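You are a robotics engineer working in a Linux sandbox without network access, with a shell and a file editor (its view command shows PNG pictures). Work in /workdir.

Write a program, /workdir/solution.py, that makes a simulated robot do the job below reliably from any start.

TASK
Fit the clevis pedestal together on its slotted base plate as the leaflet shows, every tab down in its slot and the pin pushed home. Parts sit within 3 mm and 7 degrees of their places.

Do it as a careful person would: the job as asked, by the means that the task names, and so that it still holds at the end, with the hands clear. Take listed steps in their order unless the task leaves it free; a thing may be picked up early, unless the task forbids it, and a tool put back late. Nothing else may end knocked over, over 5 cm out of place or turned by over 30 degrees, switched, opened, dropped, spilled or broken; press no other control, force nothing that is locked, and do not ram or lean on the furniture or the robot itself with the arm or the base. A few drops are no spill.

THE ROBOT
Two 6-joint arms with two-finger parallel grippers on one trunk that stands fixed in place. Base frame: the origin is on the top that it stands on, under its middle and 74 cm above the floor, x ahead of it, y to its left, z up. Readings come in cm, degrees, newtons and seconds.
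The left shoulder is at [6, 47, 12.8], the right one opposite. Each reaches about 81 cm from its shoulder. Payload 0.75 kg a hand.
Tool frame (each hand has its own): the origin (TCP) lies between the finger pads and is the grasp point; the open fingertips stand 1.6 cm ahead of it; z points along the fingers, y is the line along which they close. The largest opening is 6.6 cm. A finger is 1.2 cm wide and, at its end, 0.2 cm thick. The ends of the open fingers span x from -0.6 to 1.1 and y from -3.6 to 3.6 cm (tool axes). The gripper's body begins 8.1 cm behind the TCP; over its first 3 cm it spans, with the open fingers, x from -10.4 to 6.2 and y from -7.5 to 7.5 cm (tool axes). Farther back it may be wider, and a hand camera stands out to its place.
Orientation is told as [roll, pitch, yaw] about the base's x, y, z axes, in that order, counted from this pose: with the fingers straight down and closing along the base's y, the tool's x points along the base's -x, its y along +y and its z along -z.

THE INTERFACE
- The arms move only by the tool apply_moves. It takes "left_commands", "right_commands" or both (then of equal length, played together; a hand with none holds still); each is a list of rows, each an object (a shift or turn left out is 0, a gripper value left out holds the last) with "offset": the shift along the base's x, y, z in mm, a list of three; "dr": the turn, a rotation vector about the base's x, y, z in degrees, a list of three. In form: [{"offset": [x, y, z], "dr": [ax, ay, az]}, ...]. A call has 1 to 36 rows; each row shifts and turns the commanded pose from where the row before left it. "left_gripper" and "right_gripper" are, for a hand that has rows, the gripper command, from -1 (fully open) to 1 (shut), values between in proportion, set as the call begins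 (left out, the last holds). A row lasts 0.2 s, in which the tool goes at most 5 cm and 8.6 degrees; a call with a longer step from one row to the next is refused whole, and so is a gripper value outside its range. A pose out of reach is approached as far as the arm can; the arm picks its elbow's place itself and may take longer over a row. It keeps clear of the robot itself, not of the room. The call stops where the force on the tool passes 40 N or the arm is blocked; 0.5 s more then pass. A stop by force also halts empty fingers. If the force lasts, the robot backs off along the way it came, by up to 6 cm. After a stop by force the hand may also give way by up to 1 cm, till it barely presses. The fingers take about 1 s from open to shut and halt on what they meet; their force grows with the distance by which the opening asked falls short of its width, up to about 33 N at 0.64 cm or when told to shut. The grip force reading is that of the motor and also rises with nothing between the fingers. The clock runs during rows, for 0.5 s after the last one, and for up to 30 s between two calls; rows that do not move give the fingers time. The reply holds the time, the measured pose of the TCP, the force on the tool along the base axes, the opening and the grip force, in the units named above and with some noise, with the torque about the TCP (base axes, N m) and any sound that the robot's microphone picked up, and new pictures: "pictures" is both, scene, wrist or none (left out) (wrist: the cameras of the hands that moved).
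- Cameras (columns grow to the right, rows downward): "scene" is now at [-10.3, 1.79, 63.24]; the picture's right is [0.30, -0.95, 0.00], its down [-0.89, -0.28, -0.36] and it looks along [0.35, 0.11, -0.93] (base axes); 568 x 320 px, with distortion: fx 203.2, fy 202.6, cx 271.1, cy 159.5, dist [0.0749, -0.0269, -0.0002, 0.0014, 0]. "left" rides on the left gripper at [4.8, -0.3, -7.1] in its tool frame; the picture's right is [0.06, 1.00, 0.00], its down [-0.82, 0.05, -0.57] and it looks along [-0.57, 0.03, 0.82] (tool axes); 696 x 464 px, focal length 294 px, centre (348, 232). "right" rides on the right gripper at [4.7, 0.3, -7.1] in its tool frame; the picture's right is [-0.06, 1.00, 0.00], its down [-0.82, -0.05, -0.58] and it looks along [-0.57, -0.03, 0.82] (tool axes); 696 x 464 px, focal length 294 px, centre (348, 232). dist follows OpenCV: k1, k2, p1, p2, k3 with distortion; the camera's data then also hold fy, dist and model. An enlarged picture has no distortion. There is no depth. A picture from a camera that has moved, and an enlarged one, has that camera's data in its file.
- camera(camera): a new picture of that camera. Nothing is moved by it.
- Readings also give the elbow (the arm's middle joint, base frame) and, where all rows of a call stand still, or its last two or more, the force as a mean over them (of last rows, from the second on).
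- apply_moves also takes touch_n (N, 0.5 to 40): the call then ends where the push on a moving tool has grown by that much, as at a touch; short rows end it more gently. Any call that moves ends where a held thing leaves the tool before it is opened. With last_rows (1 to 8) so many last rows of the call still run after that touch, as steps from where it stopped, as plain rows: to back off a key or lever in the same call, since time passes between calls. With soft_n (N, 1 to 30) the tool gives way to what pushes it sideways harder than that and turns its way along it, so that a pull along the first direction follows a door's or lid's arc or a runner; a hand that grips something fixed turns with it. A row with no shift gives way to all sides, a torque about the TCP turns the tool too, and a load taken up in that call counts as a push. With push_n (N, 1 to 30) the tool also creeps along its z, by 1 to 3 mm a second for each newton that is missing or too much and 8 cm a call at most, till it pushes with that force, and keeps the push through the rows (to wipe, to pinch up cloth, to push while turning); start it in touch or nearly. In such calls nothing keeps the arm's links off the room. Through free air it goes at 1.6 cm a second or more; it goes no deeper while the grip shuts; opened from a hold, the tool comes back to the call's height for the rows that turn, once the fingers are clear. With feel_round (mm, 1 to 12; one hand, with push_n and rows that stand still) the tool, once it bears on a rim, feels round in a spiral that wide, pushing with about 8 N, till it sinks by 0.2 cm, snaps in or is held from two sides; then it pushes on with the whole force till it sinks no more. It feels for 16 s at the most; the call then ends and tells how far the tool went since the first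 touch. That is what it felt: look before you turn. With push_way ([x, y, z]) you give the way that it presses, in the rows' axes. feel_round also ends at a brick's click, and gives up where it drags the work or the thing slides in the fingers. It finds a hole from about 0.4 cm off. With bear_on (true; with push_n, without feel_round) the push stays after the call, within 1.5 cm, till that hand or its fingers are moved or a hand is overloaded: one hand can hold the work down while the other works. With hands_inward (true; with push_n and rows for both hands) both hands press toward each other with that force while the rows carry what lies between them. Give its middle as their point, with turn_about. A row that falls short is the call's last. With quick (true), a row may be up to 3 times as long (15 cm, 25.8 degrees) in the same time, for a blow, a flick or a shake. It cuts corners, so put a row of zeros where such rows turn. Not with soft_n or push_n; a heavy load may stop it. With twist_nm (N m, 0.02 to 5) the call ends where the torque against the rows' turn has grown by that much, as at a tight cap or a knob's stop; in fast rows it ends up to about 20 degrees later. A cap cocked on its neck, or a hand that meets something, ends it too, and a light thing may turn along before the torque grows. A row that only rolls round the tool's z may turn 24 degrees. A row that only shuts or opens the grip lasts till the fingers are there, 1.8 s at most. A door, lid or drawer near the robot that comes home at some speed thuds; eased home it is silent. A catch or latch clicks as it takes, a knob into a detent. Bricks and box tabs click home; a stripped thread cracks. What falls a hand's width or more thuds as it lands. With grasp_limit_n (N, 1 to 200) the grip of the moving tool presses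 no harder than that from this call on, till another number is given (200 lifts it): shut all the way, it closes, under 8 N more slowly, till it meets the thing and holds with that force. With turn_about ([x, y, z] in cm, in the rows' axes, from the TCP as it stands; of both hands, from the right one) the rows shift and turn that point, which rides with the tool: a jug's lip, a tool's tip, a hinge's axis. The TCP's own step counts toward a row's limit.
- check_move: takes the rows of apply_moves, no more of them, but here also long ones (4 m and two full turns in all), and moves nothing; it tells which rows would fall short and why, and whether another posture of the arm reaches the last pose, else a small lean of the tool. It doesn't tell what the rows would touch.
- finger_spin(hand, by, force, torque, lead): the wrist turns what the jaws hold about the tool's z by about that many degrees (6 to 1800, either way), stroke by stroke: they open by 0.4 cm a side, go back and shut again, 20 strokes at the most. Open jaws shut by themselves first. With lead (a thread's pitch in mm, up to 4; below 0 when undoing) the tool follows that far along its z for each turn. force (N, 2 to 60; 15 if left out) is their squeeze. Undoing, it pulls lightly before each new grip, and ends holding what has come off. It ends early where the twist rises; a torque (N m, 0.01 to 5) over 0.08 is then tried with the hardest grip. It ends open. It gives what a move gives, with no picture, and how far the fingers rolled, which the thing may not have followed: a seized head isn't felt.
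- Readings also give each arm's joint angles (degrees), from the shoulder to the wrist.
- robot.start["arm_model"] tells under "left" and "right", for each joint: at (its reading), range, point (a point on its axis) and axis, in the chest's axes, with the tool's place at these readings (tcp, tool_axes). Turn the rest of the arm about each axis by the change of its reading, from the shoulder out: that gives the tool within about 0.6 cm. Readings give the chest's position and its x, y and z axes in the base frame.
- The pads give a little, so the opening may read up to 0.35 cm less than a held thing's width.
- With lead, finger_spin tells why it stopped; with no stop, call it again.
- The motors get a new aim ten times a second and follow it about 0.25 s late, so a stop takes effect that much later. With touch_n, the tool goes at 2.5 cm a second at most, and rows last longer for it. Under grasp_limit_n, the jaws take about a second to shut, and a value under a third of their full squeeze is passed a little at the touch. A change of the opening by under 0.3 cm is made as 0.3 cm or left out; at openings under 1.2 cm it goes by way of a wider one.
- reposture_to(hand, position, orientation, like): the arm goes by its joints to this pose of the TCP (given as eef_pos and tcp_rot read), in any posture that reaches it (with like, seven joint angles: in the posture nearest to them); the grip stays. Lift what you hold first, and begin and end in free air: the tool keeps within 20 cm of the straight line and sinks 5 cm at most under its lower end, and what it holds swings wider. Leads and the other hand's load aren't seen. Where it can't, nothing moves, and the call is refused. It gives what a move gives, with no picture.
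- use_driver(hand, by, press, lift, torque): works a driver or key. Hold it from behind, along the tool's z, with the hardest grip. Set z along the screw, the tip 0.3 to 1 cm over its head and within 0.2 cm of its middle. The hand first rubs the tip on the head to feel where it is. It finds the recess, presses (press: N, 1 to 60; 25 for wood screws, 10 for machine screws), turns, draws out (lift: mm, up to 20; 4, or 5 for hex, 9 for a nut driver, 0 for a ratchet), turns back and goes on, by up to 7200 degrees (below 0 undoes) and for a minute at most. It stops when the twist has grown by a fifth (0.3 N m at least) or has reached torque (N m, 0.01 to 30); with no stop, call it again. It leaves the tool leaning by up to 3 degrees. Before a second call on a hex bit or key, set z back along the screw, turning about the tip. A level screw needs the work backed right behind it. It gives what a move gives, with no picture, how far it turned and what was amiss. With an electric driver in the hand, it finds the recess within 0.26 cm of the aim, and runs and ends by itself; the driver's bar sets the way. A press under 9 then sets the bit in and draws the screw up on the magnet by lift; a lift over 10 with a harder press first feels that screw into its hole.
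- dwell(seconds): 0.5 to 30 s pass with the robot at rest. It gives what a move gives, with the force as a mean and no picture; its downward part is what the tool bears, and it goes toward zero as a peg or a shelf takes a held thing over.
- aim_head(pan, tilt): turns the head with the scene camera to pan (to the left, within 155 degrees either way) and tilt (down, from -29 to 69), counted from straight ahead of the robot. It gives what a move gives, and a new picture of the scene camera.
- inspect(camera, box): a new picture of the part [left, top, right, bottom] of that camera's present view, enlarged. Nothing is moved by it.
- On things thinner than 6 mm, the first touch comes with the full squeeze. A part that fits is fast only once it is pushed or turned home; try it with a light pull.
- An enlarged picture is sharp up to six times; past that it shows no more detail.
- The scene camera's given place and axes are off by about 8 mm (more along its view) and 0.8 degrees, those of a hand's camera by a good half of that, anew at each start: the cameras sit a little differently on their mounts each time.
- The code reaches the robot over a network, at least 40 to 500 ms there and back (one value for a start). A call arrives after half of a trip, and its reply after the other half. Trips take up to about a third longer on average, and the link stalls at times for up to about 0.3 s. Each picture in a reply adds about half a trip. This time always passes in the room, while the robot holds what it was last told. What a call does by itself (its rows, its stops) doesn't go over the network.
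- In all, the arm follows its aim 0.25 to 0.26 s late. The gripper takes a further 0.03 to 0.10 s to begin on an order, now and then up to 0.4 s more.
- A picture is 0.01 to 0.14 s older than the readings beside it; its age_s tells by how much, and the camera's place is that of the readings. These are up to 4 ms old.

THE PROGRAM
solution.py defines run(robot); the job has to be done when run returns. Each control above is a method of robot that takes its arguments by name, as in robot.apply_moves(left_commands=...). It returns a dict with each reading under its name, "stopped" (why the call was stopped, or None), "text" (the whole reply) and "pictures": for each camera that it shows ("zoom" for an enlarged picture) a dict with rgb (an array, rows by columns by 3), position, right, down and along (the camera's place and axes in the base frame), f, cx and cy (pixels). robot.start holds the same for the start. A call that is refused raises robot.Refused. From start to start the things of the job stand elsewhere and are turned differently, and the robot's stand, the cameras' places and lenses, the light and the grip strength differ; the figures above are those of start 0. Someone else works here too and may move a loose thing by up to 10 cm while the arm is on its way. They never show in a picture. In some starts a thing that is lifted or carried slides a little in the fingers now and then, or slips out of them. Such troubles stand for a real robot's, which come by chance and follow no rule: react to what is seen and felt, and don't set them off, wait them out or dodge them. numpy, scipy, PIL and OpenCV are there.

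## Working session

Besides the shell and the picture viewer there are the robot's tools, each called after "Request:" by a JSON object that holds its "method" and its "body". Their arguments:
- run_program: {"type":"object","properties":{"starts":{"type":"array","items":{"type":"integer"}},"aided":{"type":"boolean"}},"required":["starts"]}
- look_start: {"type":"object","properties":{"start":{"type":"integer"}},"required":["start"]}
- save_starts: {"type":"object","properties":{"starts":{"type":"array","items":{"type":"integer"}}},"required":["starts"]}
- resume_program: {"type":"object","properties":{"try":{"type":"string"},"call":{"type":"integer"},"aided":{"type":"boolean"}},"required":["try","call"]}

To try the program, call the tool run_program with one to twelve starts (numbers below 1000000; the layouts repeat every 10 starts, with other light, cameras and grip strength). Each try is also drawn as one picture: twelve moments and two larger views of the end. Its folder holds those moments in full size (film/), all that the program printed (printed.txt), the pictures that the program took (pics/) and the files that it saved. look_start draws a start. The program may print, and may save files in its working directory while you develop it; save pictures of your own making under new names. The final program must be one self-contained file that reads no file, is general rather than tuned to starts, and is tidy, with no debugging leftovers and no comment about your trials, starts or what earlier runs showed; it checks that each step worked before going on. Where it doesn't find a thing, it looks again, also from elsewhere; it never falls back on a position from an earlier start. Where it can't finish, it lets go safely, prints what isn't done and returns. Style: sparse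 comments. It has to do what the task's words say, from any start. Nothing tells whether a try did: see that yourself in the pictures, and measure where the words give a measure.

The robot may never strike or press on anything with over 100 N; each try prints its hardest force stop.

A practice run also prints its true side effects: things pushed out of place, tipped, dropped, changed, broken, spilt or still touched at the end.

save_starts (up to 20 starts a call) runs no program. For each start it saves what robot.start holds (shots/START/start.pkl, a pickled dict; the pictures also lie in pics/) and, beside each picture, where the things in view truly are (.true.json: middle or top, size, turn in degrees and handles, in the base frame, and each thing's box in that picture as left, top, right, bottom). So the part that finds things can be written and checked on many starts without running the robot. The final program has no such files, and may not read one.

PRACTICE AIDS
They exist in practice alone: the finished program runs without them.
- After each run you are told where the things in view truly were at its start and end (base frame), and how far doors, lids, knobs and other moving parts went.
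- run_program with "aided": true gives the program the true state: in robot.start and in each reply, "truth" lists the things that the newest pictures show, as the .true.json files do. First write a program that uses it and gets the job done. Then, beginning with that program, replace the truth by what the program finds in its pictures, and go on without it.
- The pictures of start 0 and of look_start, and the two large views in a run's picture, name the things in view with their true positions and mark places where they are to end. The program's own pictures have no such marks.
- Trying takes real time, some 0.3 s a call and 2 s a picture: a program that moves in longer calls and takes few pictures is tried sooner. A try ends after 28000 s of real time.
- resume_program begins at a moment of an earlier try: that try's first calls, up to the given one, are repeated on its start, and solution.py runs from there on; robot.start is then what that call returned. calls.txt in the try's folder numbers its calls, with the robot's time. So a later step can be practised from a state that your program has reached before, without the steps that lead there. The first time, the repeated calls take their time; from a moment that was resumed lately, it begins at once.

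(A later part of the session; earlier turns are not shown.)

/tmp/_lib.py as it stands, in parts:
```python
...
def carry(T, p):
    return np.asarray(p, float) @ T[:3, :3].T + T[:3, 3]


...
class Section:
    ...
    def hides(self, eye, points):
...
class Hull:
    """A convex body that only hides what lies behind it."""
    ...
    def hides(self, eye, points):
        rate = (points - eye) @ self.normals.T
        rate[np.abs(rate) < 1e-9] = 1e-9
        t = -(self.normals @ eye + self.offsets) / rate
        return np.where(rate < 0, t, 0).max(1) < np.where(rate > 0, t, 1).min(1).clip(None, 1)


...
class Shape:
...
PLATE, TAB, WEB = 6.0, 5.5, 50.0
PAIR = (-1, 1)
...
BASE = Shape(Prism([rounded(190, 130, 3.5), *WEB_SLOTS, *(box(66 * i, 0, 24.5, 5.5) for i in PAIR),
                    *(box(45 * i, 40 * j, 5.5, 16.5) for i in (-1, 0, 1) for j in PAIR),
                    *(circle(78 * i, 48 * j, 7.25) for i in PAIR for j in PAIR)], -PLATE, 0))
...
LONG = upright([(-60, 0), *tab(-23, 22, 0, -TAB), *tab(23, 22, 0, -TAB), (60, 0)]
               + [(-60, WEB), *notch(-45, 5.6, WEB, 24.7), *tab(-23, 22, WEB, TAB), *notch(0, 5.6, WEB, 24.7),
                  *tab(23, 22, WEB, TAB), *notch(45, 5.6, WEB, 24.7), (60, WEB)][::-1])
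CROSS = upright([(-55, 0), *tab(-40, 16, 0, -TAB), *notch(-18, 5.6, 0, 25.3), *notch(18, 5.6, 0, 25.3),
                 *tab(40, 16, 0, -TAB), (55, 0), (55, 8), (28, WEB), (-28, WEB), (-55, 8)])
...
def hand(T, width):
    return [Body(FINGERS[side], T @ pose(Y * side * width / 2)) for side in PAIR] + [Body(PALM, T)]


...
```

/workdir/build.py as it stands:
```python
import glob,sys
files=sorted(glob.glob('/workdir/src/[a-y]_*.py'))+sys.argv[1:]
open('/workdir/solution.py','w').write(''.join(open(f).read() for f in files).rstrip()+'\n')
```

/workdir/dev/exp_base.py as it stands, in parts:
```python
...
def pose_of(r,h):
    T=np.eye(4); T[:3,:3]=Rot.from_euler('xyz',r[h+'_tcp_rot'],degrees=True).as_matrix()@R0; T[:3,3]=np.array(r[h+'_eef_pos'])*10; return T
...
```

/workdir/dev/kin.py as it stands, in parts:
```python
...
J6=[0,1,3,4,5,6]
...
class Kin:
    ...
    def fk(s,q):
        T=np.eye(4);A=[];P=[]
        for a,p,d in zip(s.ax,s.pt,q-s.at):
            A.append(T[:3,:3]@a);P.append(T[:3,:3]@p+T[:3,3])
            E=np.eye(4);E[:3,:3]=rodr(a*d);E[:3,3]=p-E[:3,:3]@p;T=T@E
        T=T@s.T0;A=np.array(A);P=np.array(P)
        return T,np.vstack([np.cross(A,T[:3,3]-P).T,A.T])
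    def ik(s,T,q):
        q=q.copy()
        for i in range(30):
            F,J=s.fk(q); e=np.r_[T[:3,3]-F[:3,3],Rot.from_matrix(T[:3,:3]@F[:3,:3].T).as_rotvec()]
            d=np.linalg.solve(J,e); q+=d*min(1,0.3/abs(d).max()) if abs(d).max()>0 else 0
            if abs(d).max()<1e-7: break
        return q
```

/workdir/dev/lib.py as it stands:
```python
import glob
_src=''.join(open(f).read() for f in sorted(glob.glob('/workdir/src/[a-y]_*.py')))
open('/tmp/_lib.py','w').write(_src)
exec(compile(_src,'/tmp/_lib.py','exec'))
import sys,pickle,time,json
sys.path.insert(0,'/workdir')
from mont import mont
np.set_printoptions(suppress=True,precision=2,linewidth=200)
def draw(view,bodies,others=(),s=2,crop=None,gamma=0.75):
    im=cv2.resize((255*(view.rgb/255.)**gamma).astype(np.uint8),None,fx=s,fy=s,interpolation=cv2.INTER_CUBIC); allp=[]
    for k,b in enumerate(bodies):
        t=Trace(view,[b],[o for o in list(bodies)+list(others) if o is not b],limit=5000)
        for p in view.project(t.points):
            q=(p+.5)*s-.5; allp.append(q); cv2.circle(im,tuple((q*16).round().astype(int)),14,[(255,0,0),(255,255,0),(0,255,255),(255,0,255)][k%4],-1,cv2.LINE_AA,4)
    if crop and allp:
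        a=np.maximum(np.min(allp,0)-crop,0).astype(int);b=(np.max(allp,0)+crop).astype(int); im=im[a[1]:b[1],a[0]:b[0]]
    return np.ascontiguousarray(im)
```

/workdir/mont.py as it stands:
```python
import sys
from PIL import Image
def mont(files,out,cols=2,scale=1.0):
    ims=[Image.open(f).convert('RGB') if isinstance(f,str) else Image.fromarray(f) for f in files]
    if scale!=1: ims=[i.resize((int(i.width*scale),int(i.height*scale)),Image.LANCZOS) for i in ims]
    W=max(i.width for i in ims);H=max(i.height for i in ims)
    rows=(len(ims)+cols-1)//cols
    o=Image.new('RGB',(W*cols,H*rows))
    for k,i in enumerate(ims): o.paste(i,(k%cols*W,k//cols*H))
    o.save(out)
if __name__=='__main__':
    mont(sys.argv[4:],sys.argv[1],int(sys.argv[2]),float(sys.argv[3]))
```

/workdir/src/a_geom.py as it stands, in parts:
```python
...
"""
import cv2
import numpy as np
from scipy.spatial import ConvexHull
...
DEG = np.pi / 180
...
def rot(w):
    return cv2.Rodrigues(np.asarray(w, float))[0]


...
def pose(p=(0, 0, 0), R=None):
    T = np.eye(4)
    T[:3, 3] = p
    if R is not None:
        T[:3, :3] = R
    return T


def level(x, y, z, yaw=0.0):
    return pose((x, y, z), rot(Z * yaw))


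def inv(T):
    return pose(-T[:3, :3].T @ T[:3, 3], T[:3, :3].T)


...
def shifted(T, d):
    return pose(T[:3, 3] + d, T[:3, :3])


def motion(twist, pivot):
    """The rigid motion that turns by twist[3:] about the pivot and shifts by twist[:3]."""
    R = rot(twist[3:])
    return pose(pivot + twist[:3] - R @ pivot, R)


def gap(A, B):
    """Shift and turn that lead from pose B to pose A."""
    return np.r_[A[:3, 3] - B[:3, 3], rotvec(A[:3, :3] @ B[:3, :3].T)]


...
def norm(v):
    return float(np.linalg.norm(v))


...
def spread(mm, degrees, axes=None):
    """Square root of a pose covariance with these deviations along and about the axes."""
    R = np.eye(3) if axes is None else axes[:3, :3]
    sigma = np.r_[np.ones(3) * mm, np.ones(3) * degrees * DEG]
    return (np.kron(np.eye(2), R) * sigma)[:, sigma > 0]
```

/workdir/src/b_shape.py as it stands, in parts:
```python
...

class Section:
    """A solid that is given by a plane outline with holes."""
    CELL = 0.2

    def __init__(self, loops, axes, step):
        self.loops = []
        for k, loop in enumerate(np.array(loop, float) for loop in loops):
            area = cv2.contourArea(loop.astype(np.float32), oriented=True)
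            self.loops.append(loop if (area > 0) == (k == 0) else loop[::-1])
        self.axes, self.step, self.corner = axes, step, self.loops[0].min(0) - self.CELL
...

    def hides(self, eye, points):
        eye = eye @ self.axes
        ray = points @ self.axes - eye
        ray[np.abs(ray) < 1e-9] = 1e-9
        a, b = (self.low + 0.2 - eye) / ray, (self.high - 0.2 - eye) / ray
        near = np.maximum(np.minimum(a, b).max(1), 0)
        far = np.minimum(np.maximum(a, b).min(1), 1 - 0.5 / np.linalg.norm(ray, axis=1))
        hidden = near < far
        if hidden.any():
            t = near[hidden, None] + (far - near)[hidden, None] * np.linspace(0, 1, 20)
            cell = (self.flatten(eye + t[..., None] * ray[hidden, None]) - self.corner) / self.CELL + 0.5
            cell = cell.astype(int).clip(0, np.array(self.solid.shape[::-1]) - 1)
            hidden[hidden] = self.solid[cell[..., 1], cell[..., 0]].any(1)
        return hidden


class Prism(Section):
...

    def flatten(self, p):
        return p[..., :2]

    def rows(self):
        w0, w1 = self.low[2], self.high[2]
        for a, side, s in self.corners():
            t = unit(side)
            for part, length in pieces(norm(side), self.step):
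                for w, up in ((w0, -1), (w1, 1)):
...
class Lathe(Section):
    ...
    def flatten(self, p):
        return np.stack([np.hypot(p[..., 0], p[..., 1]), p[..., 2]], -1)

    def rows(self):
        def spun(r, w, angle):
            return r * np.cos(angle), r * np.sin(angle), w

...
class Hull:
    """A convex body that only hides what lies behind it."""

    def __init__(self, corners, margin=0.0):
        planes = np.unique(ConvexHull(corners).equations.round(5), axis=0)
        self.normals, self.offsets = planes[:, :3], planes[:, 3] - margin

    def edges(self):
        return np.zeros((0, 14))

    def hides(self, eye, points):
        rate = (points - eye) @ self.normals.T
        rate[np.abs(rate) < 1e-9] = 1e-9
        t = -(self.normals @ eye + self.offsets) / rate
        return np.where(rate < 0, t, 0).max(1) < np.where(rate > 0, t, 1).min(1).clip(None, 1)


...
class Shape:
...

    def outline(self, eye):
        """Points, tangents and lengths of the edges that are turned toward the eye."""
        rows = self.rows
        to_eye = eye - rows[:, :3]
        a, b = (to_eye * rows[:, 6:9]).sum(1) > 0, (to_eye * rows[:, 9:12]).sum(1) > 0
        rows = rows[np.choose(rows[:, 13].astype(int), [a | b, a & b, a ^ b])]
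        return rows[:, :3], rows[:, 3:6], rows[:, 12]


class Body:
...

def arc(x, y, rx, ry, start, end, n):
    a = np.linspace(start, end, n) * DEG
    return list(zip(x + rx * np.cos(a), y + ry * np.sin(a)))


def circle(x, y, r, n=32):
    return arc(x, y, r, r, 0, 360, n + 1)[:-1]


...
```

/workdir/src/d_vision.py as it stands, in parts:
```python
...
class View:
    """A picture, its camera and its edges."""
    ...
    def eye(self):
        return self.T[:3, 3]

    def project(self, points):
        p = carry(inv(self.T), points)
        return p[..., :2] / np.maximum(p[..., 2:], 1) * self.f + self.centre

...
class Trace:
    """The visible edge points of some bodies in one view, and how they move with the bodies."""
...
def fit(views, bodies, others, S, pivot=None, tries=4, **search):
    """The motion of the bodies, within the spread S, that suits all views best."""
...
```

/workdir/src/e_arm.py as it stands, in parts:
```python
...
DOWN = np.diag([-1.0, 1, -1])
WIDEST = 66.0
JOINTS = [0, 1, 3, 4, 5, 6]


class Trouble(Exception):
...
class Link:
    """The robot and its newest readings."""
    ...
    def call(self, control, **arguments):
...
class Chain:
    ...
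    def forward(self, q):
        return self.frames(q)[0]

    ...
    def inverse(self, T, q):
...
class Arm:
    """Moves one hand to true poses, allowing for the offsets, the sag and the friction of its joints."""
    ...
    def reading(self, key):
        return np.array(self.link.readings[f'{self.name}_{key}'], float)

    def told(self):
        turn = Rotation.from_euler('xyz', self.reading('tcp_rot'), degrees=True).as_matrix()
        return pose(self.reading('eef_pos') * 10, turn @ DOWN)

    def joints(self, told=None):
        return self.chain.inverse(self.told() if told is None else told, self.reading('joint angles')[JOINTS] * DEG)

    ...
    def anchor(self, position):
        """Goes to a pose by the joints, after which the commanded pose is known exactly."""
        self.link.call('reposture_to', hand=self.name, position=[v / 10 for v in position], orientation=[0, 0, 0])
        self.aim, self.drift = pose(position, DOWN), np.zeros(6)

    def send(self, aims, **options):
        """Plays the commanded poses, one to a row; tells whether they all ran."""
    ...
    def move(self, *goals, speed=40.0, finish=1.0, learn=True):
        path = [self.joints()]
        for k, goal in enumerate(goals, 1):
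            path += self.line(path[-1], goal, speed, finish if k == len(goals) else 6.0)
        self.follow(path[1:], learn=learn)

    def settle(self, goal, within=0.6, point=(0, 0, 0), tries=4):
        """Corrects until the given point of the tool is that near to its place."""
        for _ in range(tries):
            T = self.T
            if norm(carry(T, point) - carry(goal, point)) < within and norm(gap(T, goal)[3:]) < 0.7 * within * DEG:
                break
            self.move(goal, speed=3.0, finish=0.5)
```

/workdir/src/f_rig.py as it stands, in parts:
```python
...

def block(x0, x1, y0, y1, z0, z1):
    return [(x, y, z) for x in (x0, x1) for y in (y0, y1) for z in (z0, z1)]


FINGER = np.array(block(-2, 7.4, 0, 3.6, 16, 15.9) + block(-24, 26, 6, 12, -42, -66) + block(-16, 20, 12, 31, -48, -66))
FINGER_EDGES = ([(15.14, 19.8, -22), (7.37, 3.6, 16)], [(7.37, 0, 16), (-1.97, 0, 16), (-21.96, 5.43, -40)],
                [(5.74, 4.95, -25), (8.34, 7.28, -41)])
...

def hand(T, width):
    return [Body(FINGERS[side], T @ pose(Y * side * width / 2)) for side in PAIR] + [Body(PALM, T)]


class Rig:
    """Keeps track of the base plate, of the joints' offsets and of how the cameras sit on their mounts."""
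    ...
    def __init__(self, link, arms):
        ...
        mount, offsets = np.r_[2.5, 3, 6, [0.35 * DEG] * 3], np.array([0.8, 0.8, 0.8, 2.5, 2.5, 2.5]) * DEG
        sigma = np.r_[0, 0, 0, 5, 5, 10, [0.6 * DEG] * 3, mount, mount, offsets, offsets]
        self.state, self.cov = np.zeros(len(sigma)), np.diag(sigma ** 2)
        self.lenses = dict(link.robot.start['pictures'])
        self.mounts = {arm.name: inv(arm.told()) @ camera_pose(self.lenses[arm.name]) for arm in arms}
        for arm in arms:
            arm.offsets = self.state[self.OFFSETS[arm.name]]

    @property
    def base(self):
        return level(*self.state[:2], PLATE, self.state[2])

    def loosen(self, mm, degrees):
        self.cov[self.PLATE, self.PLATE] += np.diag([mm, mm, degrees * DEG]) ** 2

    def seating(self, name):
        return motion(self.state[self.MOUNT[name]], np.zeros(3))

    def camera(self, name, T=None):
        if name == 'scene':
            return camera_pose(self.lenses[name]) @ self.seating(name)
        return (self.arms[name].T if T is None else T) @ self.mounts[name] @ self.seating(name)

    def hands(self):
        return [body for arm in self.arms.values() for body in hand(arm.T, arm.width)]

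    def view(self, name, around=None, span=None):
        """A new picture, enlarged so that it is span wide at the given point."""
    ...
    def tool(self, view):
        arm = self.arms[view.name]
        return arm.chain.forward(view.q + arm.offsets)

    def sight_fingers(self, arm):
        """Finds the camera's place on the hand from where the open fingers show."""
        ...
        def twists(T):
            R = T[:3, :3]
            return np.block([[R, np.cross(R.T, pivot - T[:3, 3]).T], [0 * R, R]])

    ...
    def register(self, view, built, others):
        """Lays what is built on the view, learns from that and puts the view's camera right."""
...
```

```bash
cd /workdir/dev && cat ../runs/011_start6/log.txt && cat > hv.py <<'E'
from lib import *
O=pickle.load(open('../runs/011_start6/hand.pkl','rb')); ims=[]
def mkview(rgb,f,c,T):
    v=View(dict(rgb=rgb,f=f,cx=c[0]+.5,cy=c[1]+.5,position=T[:3,3]/10,right=T[:3,0],down=T[:3,1],along=T[:3,2])); return v
if __name__=='__main__':
  for rgb,f,c,T,w in O:
    if (f<300)!=(len(sys.argv)>1): continue
    v=mkview(rgb,f,c,T); im=(255*np.clip(rgb/140.,0,1)**.6).astype(np.uint8)
    u=np.stack(np.meshgrid(np.arange(0,rgb.shape[1]),np.arange(0,rgb.shape[0])),-1).reshape(-1,2)
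    pts=carry(T,np.c_[(u-c)/f,np.ones(len(u))]*900)
    for b in hand(np.eye(4),w):
        m=b.hides(v.eye,pts).reshape(rgb.shape[:2]).astype(np.uint8)
        cv2.drawContours(im,cv2.findContours(m,cv2.RETR_LIST,1)[0],-1,(255,0,0))
    ims.append(np.ascontiguousarray(im[::-1,::-1][:,120:-120]))
  mont(ims[:12],'../pics/m.png',4)
E
python hv.py
```

```text
True [-2.64 -1.29 -2.43  0.   -0.    0.  ]
True [ 0.53  2.38 10.16  0.    0.01  0.  ]
[162.   -20.     1.68]
scene (np.float64(0.79), 445, array([-1.2 ,  0.14,  1.34, -0.04,  0.14,  0.32])) [154.18 -18.81] 96.93790207269156 [4.91 5.15]
right (np.float64(0.86), 374, array([ 0.91, -0.56,  0.18, -0.33,  0.88,  0.69])) [158.85 -17.94] 97.07627487492357 [3.68 2.56]
right (np.float64(0.78), 510, array([-0.47, -0.05, -0.08,  0.21,  0.07,  0.38])) [159.22 -18.37] 97.15684281465089 [3.53 2.03]
right (np.float64(0.88), 438, array([-0.85, -0.64, -0.26,  0.2 ,  0.57, -0.06])) [159.91 -17.48] 97.30001487527656 [3.1  1.59]
right (np.float64(0.82), 410, array([-0.55,  0.63,  0.54,  0.77,  0.09, -0.8 ])) [160.31 -18.55] 97.37246363119714 [2.98 1.34]
right (np.float64(0.81), 498, array([ 0.45,  1.06, -0.48, -0.45,  0.33,  0.49])) [160.31 -17.9 ] 97.33780987528198 [2.96 1.02]
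[ 0.46  0.13 -0.1   1.24 -1.2   0.13] [-2.57 -1.42 -2.35  0.   -0.01  0.  ]
left (np.float64(0.74), 345, array([0.82, 0.71, 0.05, 1.75, 1.32, 0.87])) [162.62 -18.81] 97.07202251972693 [2.37 0.87]
left (np.float64(0.74), 503, array([-0.45, -0.93,  0.56, -0.02, -0.44,  0.11])) [163.34 -19.09] 96.98230325008326 [2.13 0.8 ]
left (np.float64(0.74), 377, array([-0.89, -0.12, -2.41,  0.79,  1.11,  0.8 ])) [166.73 -20.07] 96.54934201727069 [1.33 0.7 ]
left (np.float64(0.8), 439, array([-0.78,  0.37,  0.56, -1.22,  1.45, -0.27])) [168.59 -20.25] 96.29258868775909 [1.   0.64]
left (np.float64(0.79), 456, array([ 1.13, -1.23, -0.15,  0.59, -0.2 ,  0.01])) [168.74 -20.72] 96.30028733411766 [0.94 0.53]
[-0.46  0.    0.01  1.49 -2.21 -4.97] [0.37 2.21 9.56 0.   0.01 0.  ]
```

View /workdir/pics/m.png

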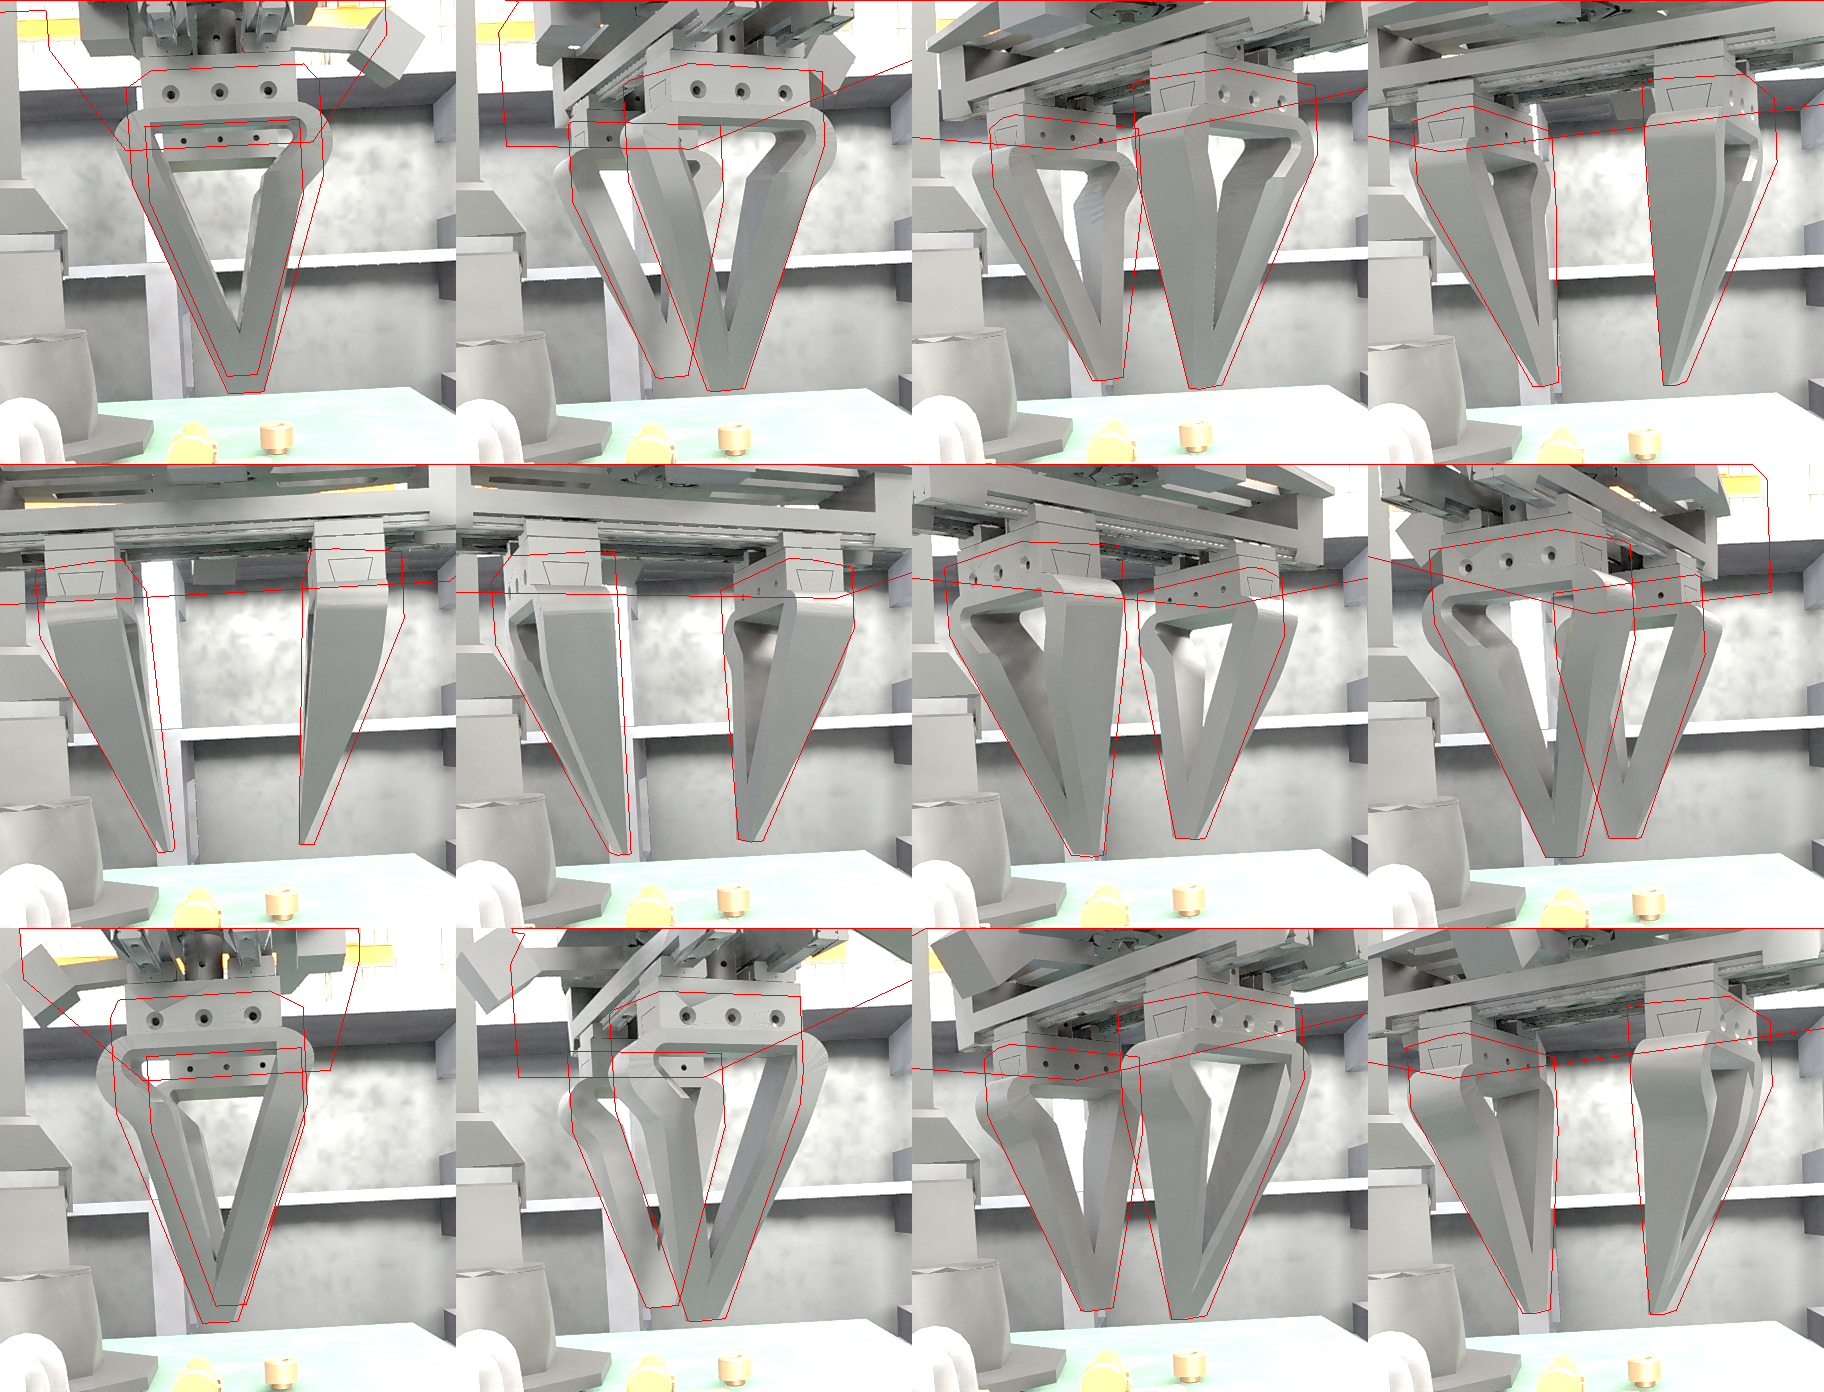

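```bash
cd /workdir/dev && python - <<'E'
p='/workdir/src/f_rig.py'; s=open(p).read()
a=s.index('FINGER = np'); b=s.index('def hand(')
s=s[:a]+'''FINGER = (block(-2, 7.4, 0, 2.8, 16, 15.9) + block(-22.7, 19.3, 5.5, 27.5, -42, -42.1),
          block(-27, 28, 6, 28, -49, -60) + block(-22.7, 19.3, 6, 28, -42, -81))
FINGER_EDGES = ([(15.14, 19.8, -22), (7.37, 3.6, 16)], [(7.37, 0, 16), (-1.97, 0, 16), (-21.96, 5.43, -40)],
                [(5.74, 4.95, -25), (8.34, 7.28, -41)])
FINGERS = {side: Shape(*(Hull(np.array(piece) * [1, side, 1]) for piece in FINGER)) for side in PAIR}
PALM = Shape(Hull(block(-34, 40, -76, 76, -80, -108)), Hull(block(25, 62, -12, 12, -66, -90)),
             Hull(block(-38, 38, -40, 40, -106, -240)), Hull(block(-128, -30, -25, 25, -104, -160)))


'''+s[b:]
open(p,'w').write(s)
E
sed -i 's/\[:,120:-120\]/[:,40:-40]/; s/mont(ims\[:12\],.*/mont(ims[:12],"..\/pics\/m.png",3)/' hv.py; python hv.py w
```

```text
(no output)
```

View /workdir/pics/m.png

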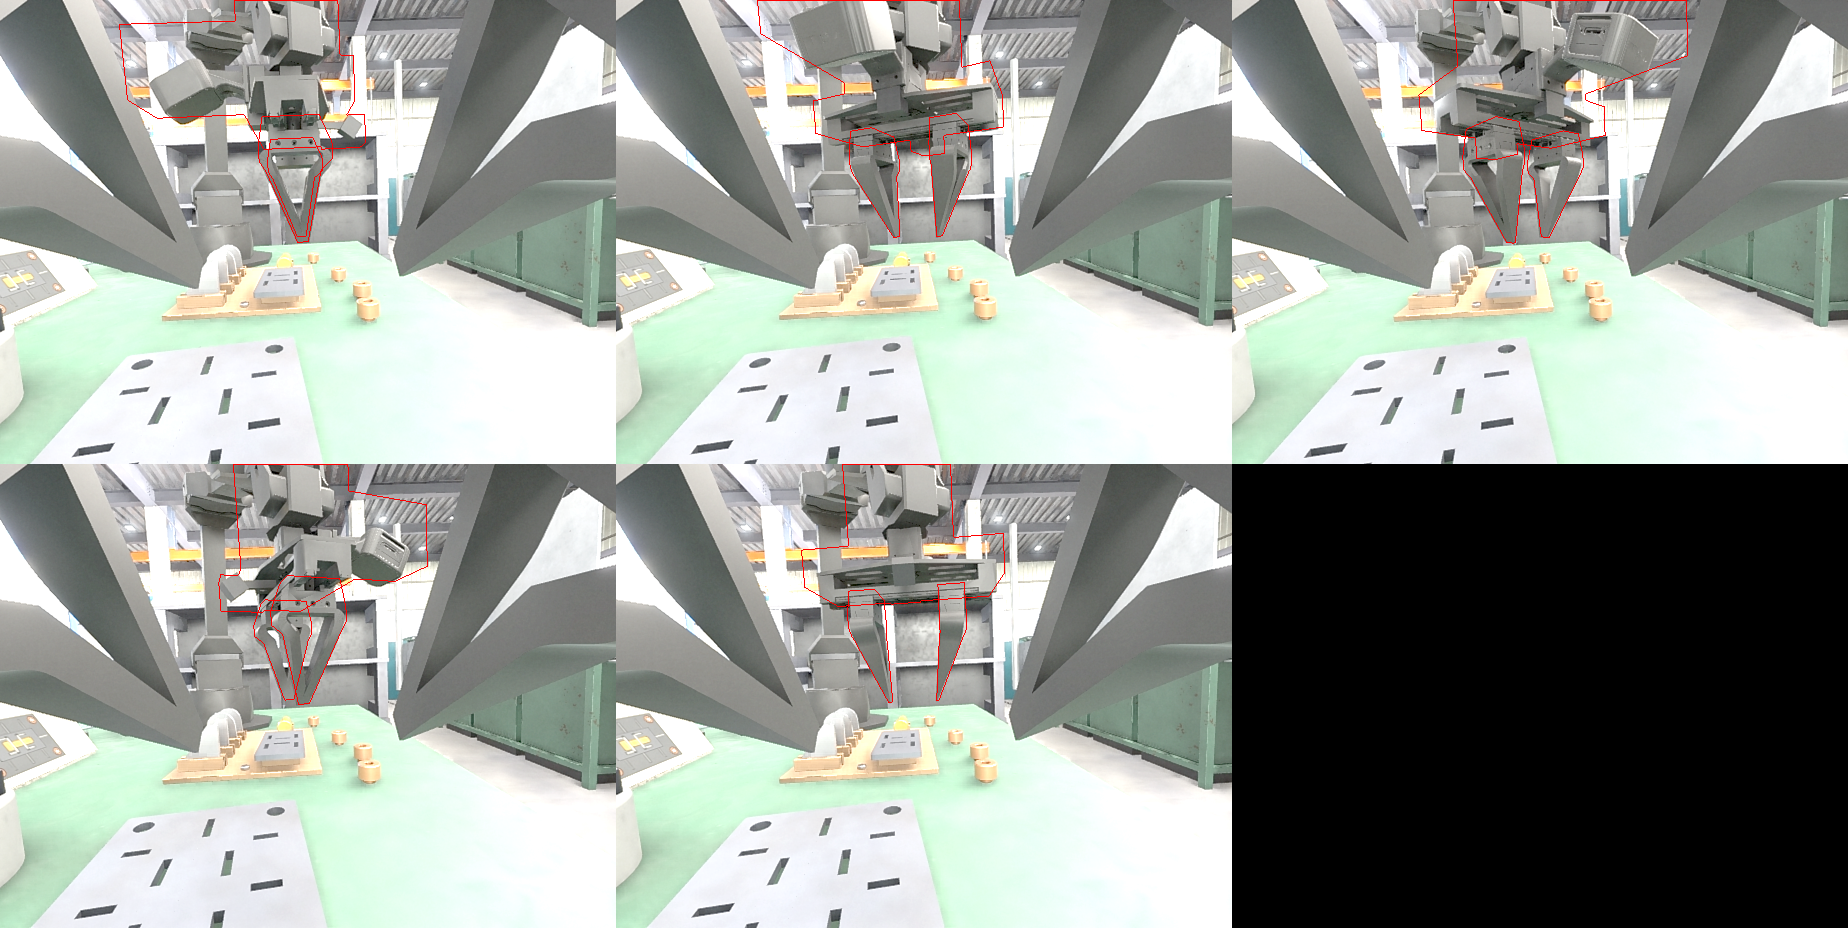

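```bash
cd /workdir/dev && sed -i 's/block(-128, -30, -25, 25, -104, -160)/block(-114, -30, -24, 24, -104, -152)/' ../src/f_rig.py && python - <<'E'
from lib import *
from exp_base import pose_of
from kin import Kin,J6
for s in(1,4,6,8):
  L=pickle.load(open(f'../runs/008_start{s}/log.pkl','rb')); st=L[0][2]
  S=[l for l in L if l[0]=='side']; P=[l for l in L if l[0]=='press']
  for h,sl in(('right',slice(0,16)),('left',slice(16,32))):
    K=Kin(st,h); A=[];B=[]
    pr=[]
    for l in P[sl]:
        if l[2]['stopped']: break
        if l[2][h+'_wrist_force'][2]>7: pr.append(l)
    for grp in(S[sl],pr):
        lag=[];tau=[]
        for tag,cmd,r in grp:
            q=K.ik(pose_of(r,h),np.radians(np.array(r[h+'_joint angles'])[J6])); lag.append(K.ik(cmd[h],q)-q)
            tau.append(-K.fk(q)[1].T@np.r_[r[h+'_wrist_force'],np.array(r[h+'_moment'])*1000]/1000)
        A.append(lag-np.mean(lag,0));B.append(tau-np.mean(tau,0))
    A=np.vstack(A);B=np.vstack(B); print(s,h,((A*B).sum(0)/(A*A).sum(0)).round(),[l[2][h+'_wrist_force'][2] for l in pr],[l[2][h+'_eef_pos'][2] for l in pr])
E
```

```text
1 right [ 57. 129. 148.  51. 133.   8.] [13.7, 16.8, 22.4, 28.0, 33.6] [2.06, 2.06, 2.06, 2.06, 2.06]
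1 left [ 52. 134. 185.  39. 126.   6.] [11.0, 16.4, 18.7, 23.7, 26.8, 30.8] [2.16, 2.16, 2.16, 2.16, 2.15, 2.14]
4 right [ 54. 161. 178.  53. 119.   9.] [9.3, 13.9, 18.0, 22.8, 26.8, 32.3] [2.23, 2.23, 2.23, 2.23, 2.23, 2.22]
4 left [ 55. 187. 198.  43. 111.   9.] [7.1, 13.8, 16.9, 20.6, 24.0, 28.6, 32.5, 35.7] [2.1, 2.1, 2.1, 2.09, 2.09, 2.09, 2.13, 2.11]
6 right [ 60. 146. 156.  61. 122.   7.] [11.8, 16.1, 18.6, 24.7, 29.6, 33.6] [2.28, 2.27, 2.27, 2.27, 2.27, 2.26]
6 left [ 48. 135. 166.  38. 121.   8.] [7.6, 13.8, 14.8, 18.2, 21.0, 25.9, 29.1] [2.18, 2.18, 2.19, 2.18, 2.18, 2.18, 2.15]
8 right [ 70. 168. 172.  79. 114.   8.] [11.7, 17.1, 20.4, 25.5, 29.6, 35.0] [2.38, 2.37, 2.37, 2.37, 2.39, 2.39]
8 left [ 61. 160. 189.  55. 111.   8.] [11.3, 16.8, 19.6, 22.9, 27.5, 30.6, 35.5] [2.5, 2.5, 2.54, 2.54, 2.54, 2.55, 2.55]
```

```bash
cd /workdir
python - <<'E'
p='/workdir/src/b_shape.py'; s=open(p).read()
s=s.replace('''    def __init__(self, corners, margin=0.0):
        planes = np.unique(ConvexHull(corners).equations.round(5), axis=0)
        self.normals, self.offsets = planes[:, :3], planes[:, 3] - margin

    def edges(self):
        return np.zeros((0, 14))
''','''    def __init__(self, corners):
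        self.hull = ConvexHull(corners)
        planes = np.unique(self.hull.equations.round(4), axis=0)
        self.normals, self.offsets = planes[:, :3], planes[:, 3]

    def edges(self):
        return np.zeros((0, 14))

    def cloud(self):
        points = []
        for a, b, c in self.hull.points[self.hull.simplices]:
            n = int(max(norm(a - b), norm(b - c), norm(c - a)) / 14) + 1
            points += [a + (b - a) * i / n + (c - a) * j / n for i in range(n + 1) for j in range(n + 1 - i)]
        return thinned(np.vstack([self.hull.points, points]), 8)

    def distance(self, points):
        return (points @ self.normals.T + self.offsets).max(1)
''')
s=s.replace('''    """A convex body that only hides what lies behind it."""''','''    """A convex body that has no edges to look for."""''')
s=s.replace('''    def flatten(self, p):
        return p[..., :2]
''','''    def flatten(self, p):
        return p[..., :2]

    def cloud(self):
        inside = np.argwhere(self.solid[::15, ::15])[:, ::-1] * 15 * self.CELL + self.corner
        faces = [np.c_[inside, np.full(len(inside), w)] @ self.axes.T for w in (self.low[2], self.high[2])]
        return thinned(np.vstack([self.edges()[:, :3], *faces]), 3)
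''')
s=s.replace('''        return np.stack([np.hypot(p[..., 0], p[..., 1]), p[..., 2]], -1)
''','''        return np.stack([np.hypot(p[..., 0], p[..., 1]), p[..., 2]], -1)

    def cloud(self):
        return thinned(self.edges()[:, :3], 3)
''')
s=s.replace('''class Section:
''','''def thinned(points, cell):
    return points[np.unique(np.floor(points / cell), axis=0, return_index=True)[1]]


class Section:
''')
s=s.replace('''    def outline(self, eye):
''','''    @cached_property
    def cloud(self):
        return np.vstack([solid.cloud() for solid in self.solids])

    def outline(self, eye):
''')
s=s.replace('''    def hides(self, eye, points):
        back = inv(self.T)
''','''    @property
    def cloud(self):
        return carry(self.T, self.shape.cloud)

    def hides(self, eye, points):
        back = inv(self.T)
''')
s=s.replace('''def arc(x, y''','''def clearance(hulls, points):
    """How near the points come to bodies that are made of hulls."""
    return min(solid.distance(local).min(initial=1e3) for body in hulls
               for local in [carry(inv(body.T), points)] for solid in body.shape.solids)


def block(x0, x1, y0, y1, z0, z1):
    return [(x, y, z) for x in (x0, x1) for y in (y0, y1) for z in (z0, z1)]


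def arc(x, y''')
open(p,'w').write(s)
p='/workdir/src/f_rig.py'; s=open(p).read()
s=s.replace('''
def block(x0, x1, y0, y1, z0, z1):
    return [(x, y, z) for x in (x0, x1) for y in (y0, y1) for z in (z0, z1)]


''','')
open(p,'w').write(s)
p='/workdir/src/a_geom.py'; s=open(p).read()
s=s.replace('import cv2\n','from functools import cached_property\n\nimport cv2\n'); open(p,'w').write(s)
p='/workdir/src/e_arm.py'; s=open(p).read()
s=s.replace('''JOINTS = [0, 1, 3, 4, 5, 6]
''','''JOINTS = [0, 1, 3, 4, 5, 6]
STIFFNESS = np.array([57, 160, 175, 52, 120, 8]) * 1000.0
''')
s=s.replace('''    def settle(self''','''    def bear(self, steps, point):
        """Plays rows of a tool pose and the force and torque that the tool is to exert at one of its points."""
        q, aims = self.joints() + self.offsets, []
        for T, wrench in steps:
            q = self.chain.inverse(T, q)
            strain = self.chain.twists(q, carry(T, point)).T @ np.r_[wrench, 0, 0, 0][:6] / STIFFNESS
            aims.append(self.chain.forward(q - self.offsets + self.lag[:, 0] + strain))
        self.drift = np.zeros(6)
        self.send(aims)

    def settle(self''')
open(p,'w').write(s)
E
cat > dev/x_ins.py <<'E'
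import pickle
np.set_printoptions(suppress=True,precision=2,linewidth=200)
TIP=np.array([2.7,0,16])
def facing(p, yaw, lean=0.0):
    return pose(p, rot(Z*yaw*DEG) @ rot(-Y*lean*DEG) @ DOWN)
def overlay(view,bodies,others=(),s=1.5):
    im=cv2.resize((255*(view.rgb/255.)**.75).astype(np.uint8),None,fx=s,fy=s,interpolation=cv2.INTER_CUBIC)
    for k,b in enumerate(bodies):
        t=Trace(view,[b],[o for o in list(bodies)+list(others) if o is not b],limit=5000)
        for p in view.project(t.points): cv2.circle(im,tuple((((p+.5)*s-.5)*16).round().astype(int)),12,[(255,0,0),(255,255,0)][min(k,1)],-1,cv2.LINE_AA,4)
    return im[::-1,::-1,::-1] if view.name!='scene' else im[...,::-1]
def run(robot):
    link=Link(robot); log=open('log.txt','w'); P=lambda *a:print('%.0f'%link.readings['clock'],*a,file=log,flush=True)
    R,L=arms=[Arm(link,h) for h in('right','left')]
    rig=Rig(link,arms); N=[0]
    for a in arms: a.anchor([280,330*a.side,200]); rig.sight_fingers(a)
    get=lambda n:[t for t in robot.start['truth'] if t['name'].startswith(n)]
    t=get('slotted')[0]; rig.state[:3]=[t['centre'][0]*10,t['centre'][1]*10,t['yaw']*DEG]; rig.loosen(.5,1)
    built=[Body(BASE,np.eye(4))]; b=rig.base[:3,3]
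    for a in arms:
        for p,yw,ln in(([0,50,130],-90,0),([0,0,70],-20,0),([30,70,70],-120,30)):
            a.move(facing(b+np.array(p)*[1,a.side,1],yw*a.side,ln),finish=4); rig.register(rig.view(a.name),built,rig.hands())
        a.move(facing([250,200*a.side,130],-90*a.side))
    L.move(facing([150,190,150],-120,40)); v=rig.view('left'); pickle.dump((v.rgb,v.f,v.centre,v.T),open('post1.pkl','wb'))
    L.move(facing([40,170,150],-90,35)); v=rig.view('left'); pickle.dump((v.rgb,v.f,v.centre,v.T),open('post2.pkl','wb'))
    for name,shape,seat,oy in(('long',LONG,level(0,18,0),-130),('cross',CROSS,level(0,0,0,-np.pi/2),-110)):
        T=facing([0,0,0],oy,30); C=rig.camera('left',T); L.move(shifted(T,b+[0,0,15]-carry(C,[0,-33,190])))
        t=get(name)[0]; home=level(t['centre'][0]*10,t['centre'][1]*10,11.5)
        grip=pose([0,0,30],DOWN)@pose(-TIP); R.opening=26
        R.move(shifted(home@grip,Z*90),shifted(home@grip,Z*35)); R.move(home@grip,speed=8); R.settle(home@grip,1.0); R.grip(0); P('width',R.width,R.reading('grasp_force'))
        G=inv(R.T)@home; R.move(shifted(R.T,Z*25),speed=5); R.move(shifted(R.T,Z*55))
        def look(tag):
            nonlocal G
            rig.loosen(.7,.4)
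            vs=[rig.view('right'),rig.view('left',carry(rig.base,[0,0,15]),230)]; H=rig.hands(); part=Body(shape,rig.tool(vs[0])@G)
            fs=[rig.register(v,built,H+[part]) for v in vs]
            T=rig.tool(vs[0]); part.T=T@G; H=rig.hands(); B=[Body(BASE,rig.base)]
            f=fit(vs,[part],H+B,spread((2,1,2),(1.5,2,1),T),carry(T,TIP)); part.T=f.move@part.T; G=inv(T)@part.T
            e=gap(inv(rig.base@seat)@part.T,np.eye(4)); g=gap(grip@G,np.eye(4))
            P(tag,'sh',np.array([x.share if x else 0 for x in fs]+f.shares),'part',e[:3],e[3:]/DEG,'G',g[:3],g[3:]/DEG,'base',rig.state[:3]/[1,1,DEG])
            if N[0]%8==0: cv2.imwrite(f'o{N[0]:03d}.jpg',np.hstack([overlay(v,[part]+B,H)[:690] for v in vs]))
            N[0]+=1
        def err():
            e=gap(inv(rig.base@seat)@R.T@G,np.eye(4)); return np.r_[e[:3],e[3:]/DEG]
        at=lambda y,z,tilt=0:rig.base@seat@motion(np.r_[0,y,z,-tilt*DEG,0,0],np.array([0,0,-TAB]))@inv(G)
        R.move(at(0,85),at(0,10),speed=25); look('first')
        for rep,(mode,y0,tilt) in enumerate([('peck',0,0)]*5+[('drag',-1.3,0)]*3+[('drag',-1.3,4)]*4+[('feel',-1.3,0)]*2):
          try:
            R.move(at(y0,9,tilt),speed=3); R.settle(at(y0,9,tilt),.7,G[:3,3],2); look(f'{mode}{tilt} hover')
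            R.move(at(y0,3.5,tilt),speed=1.5,learn=False); foot=carry(G,[0,0,-TAB]); T=R.T; n=(rig.base@seat)[:3,1]; e0=err()
            R.bear([(T,-Z*2),(T,-Z*4)],foot); P('   landed',e0,err(),R.reading('wrist_force'))
            if mode=='drag':
                for F in(1,2,3,4,5,6):
                    if err()[2]<3.5: break
                    R.bear([(T,-Z*4+n*(F-d)) for d in(.66,.33,0)],foot); P('   drag',F,err(),R.reading('wrist_force'))
            if mode=='feel' and err()[2]>3.5:
                r=link.call('apply_moves',right_commands=[{'offset':[0,0,0]}]*2,push_n=6,feel_round=4); P('   feel',err(),r['stopped'],r['text'].split('head pan')[1]); R.aim=R.told()
            look('   end')
          except Trouble as e: P(e)
          R.move(shifted(R.T,Z*(9-err()[2])),speed=2,learn=False)
        R.move(at(0,85),shifted(home@inv(G),[140,60 if name=='cross' else 70,80]),speed=25); R.move(shifted(R.T,-Z*86),speed=8); R.grip(26); R.move(shifted(R.T,Z*90))
E
python build.py dev/x_ins.py
```

```text
(no output)
```

Request:
{"method": "run_program", "body": {"starts": [4,6], "aided": true}}

```text
start 4: the program crashed; ended at 67 s after 29 calls; force stops 1, the hardest at 48 N; side effects: ped long is still touched; picture: runs/012_start4/film.png
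truly, at the start (base frame, cm): slotted base plate middle [18.1, -0.6, 0.3], turned 84.0 degrees; long web middle [14.0, -18.0, 3.7], turned -180.0 degrees; end gusset middle [6.0, 17.7, 3.1], turned 180.0 degrees; clevis lug middle [6.0, 26.8, 3.2], turned -180.0 degrees; long web middle [14.0, -22.5, 3.7], turned -180.0 degrees; end gusset middle [6.0, 22.2, 3.1], turned 180.0 degrees; clevis lug middle [6.0, 31.3, 3.2], turned -180.0 degrees; cross web middle [14.0, -27.0, 3.4], turned -180.0 degrees; cross web middle [14.0, -31.5, 3.4], turned -180.0 degrees; cross web middle [14.0, -36.0, 3.4], turned -180.0 degrees; threaded boss middle [29.7, 12.1, 1.0], turned 87.0 degrees; threaded boss middle [30.8, 22.3, 1.0], turned 58.0 degrees; threaded boss middle [24.1, 21.7, 1.0], turned 127.0 degrees; threaded boss middle [25.2, 29.2, 1.0], turned 76.0 degrees; top plate middle [15.0, 21.5, 2.1], turned 90.0 degrees; clevis pin middle [15.0, 34.0, 2.2], turned 90.0 degrees
truly, at the end (base frame, cm): slotted base plate middle [18.1, -0.6, 0.3], turned 84.0 degrees; long web middle [18.6, -7.8, 11.1], turned -127.0 degrees; end gusset middle [6.0, 17.7, 3.1], turned 180.0 degrees; clevis lug middle [6.0, 26.8, 3.2], turned -180.0 degrees; long web middle [14.0, -22.5, 3.7], turned -180.0 degrees; end gusset middle [6.0, 22.2, 3.1], turned 180.0 degrees; clevis lug middle [6.0, 31.3, 3.2], turned -180.0 degrees; cross web middle [14.0, -27.0, 3.4], turned -180.0 degrees; cross web middle [14.0, -31.5, 3.4], turned -180.0 degrees; cross web middle [14.0, -36.0, 3.4], turned -180.0 degrees; threaded boss middle [29.7, 12.1, 1.0], turned 87.0 degrees; threaded boss middle [30.8, 22.3, 1.0], turned 58.0 degrees; threaded boss middle [24.1, 21.7, 1.0], turned 127.0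 degrees; threaded boss middle [25.2, 29.2, 1.0], turned 76.0 degrees; top plate middle [15.0, 21.5, 2.1], turned 90.0 degrees; clevis pin middle [15.0, 34.0, 2.2], turned 90.0 degrees
Traceback (most recent call last):
  File "solution.py", line 916, in run
    R.move(at(0,85),at(0,10),speed=25); look('first')
    ~~~~~~^^^^^^^^^^^^^^^^^^^^^^^^^^^^
  File "solution.py", line 732, in move
    self.follow(path[1:], learn=learn)
    ~~~~~~~~~~~^^^^^^^^^^^^^^^^^^^^^^^
  File "solution.py", line 698, in follow
    self.send(aims)
    ~~~~~~~~~^^^^^^
  File "solution.py", line 683, in send
    raise Trouble(stopped)
<run_path>.Trouble: stopped in row 16 (right hand): the force on the tool passed its limit at 48 N (the readings are from after the stop) (hand on the other arm); the commanded pose is now the measured one

start 6: the program crashed; ended at 69 s after 29 calls; force stops 1, the hardest at 46 N; side effects: ped long is still touched; picture: runs/012_start6/film.png
truly, at the start (base frame, cm): slotted base plate middle [16.2, -2.0, 0.3], turned 96.0 degrees; long web middle [19.0, -18.0, 3.7], turned -180.0 degrees; end gusset middle [11.0, 17.7, 3.1], turned 180.0 degrees; clevis lug middle [11.0, 26.8, 3.2], turned -180.0 degrees; long web middle [19.0, -22.5, 3.7], turned -180.0 degrees; end gusset middle [11.0, 22.2, 3.1], turned 180.0 degrees; clevis lug middle [11.0, 31.3, 3.2], turned -180.0 degrees; cross web middle [19.0, -27.0, 3.4], turned -180.0 degrees; cross web middle [19.0, -31.5, 3.4], turned -180.0 degrees; cross web middle [19.0, -36.0, 3.4], turned -180.0 degrees; threaded boss middle [29.0, 12.3, 1.0], turned 107.0 degrees; threaded boss middle [29.8, 18.7, 1.0], turned 68.0 degrees; threaded boss middle [28.1, 26.9, 1.0], turned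 76.0 degrees; threaded boss middle [25.1, 41.1, 1.0], turned 122.0 degrees; top plate middle [20.0, 21.5, 2.1], turned 90.0 degrees; clevis pin middle [20.0, 34.0, 2.2], turned 90.0 degrees
truly, at the end (base frame, cm): slotted base plate middle [16.2, -2.0, 0.3], turned 96.0 degrees; long web middle [19.1, -8.4, 10.8], turned -120.0 degrees; end gusset middle [11.0, 17.7, 3.1], turned 180.0 degrees; clevis lug middle [11.0, 26.8, 3.2], turned -180.0 degrees; long web middle [19.0, -22.5, 3.7], turned -180.0 degrees; end gusset middle [11.0, 22.2, 3.1], turned 180.0 degrees; clevis lug middle [11.0, 31.3, 3.2], turned -180.0 degrees; cross web middle [19.0, -27.0, 3.4], turned -180.0 degrees; cross web middle [19.0, -31.5, 3.4], turned -180.0 degrees; cross web middle [19.0, -36.0, 3.4], turned -180.0 degrees; threaded boss middle [29.0, 12.3, 1.0], turned 107.0 degrees; threaded boss middle [29.8, 18.7, 1.0], turned 68.0 degrees; threaded boss middle [28.1, 26.9, 1.0], turned 76.0 degrees; threaded boss middle [25.1, 41.1, 1.0], turned 122.0 degrees; top plate middle [20.0, 21.5, 2.1], turned 90.0 degrees; clevis pin middle [20.0, 34.0, 2.2], turned 90.0 degrees
Traceback (most recent call last):
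  File "solution.py", line 916, in run
    R.move(at(0,85),at(0,10),speed=25); look('first')
    ~~~~~~^^^^^^^^^^^^^^^^^^^^^^^^^^^^
  File "solution.py", line 732, in move
    self.follow(path[1:], learn=learn)
    ~~~~~~~~~~~^^^^^^^^^^^^^^^^^^^^^^^
  File "solution.py", line 698, in follow
    self.send(aims)
    ~~~~~~~~~^^^^^^
  File "solution.py", line 683, in send
    raise Trouble(stopped)
<run_path>.Trouble: stopped in row 18 (right hand): the force on the tool passed its limit at 46 N (the readings are from after the stop) (hand on the other arm); the commanded pose is now the measured one
```

```bash
cd /workdir && cat runs/012_start4/log.txt | tr -s ' '
```

```text
58 width 4.699999999999999 33.0
```

```bash
cd /workdir/dev && cat > pv.py <<'E'
from hv import *
ims=[]
def cyl(x,r,z): return [(a,b,z) for a,b in circle(x,0,r,12)]
POST=Shape(Hull(cyl(0,56,0)+cyl(0,56,45)),Hull(block(-40,36,-36,36,45,75)),Hull(block(-30,24,-26,26,75,76)+block(-150,-85,-26,26,560,561)))
for n in(1,2):
    rgb,f,c,T=pickle.load(open(f'../runs/012_start4/post{n}.pkl','rb')); v=mkview(rgb,f,c,T); im=rgb.copy()
    u=np.stack(np.meshgrid(np.arange(0,rgb.shape[1]),np.arange(0,rgb.shape[0])),-1).reshape(-1,2); pts=carry(T,np.c_[(u-c)/f,np.ones(len(u))]*900)
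    m=Body(POST,np.eye(4)).hides(v.eye,pts).reshape(rgb.shape[:2]).astype(np.uint8); cv2.drawContours(im,cv2.findContours(m,cv2.RETR_LIST,1)[0],-1,(255,0,0))
    ims.append(np.ascontiguousarray(im[::-1,::-1]))
mont(ims,'../pics/m.png',2)
E
python pv.py
```

```text
(no output)
```

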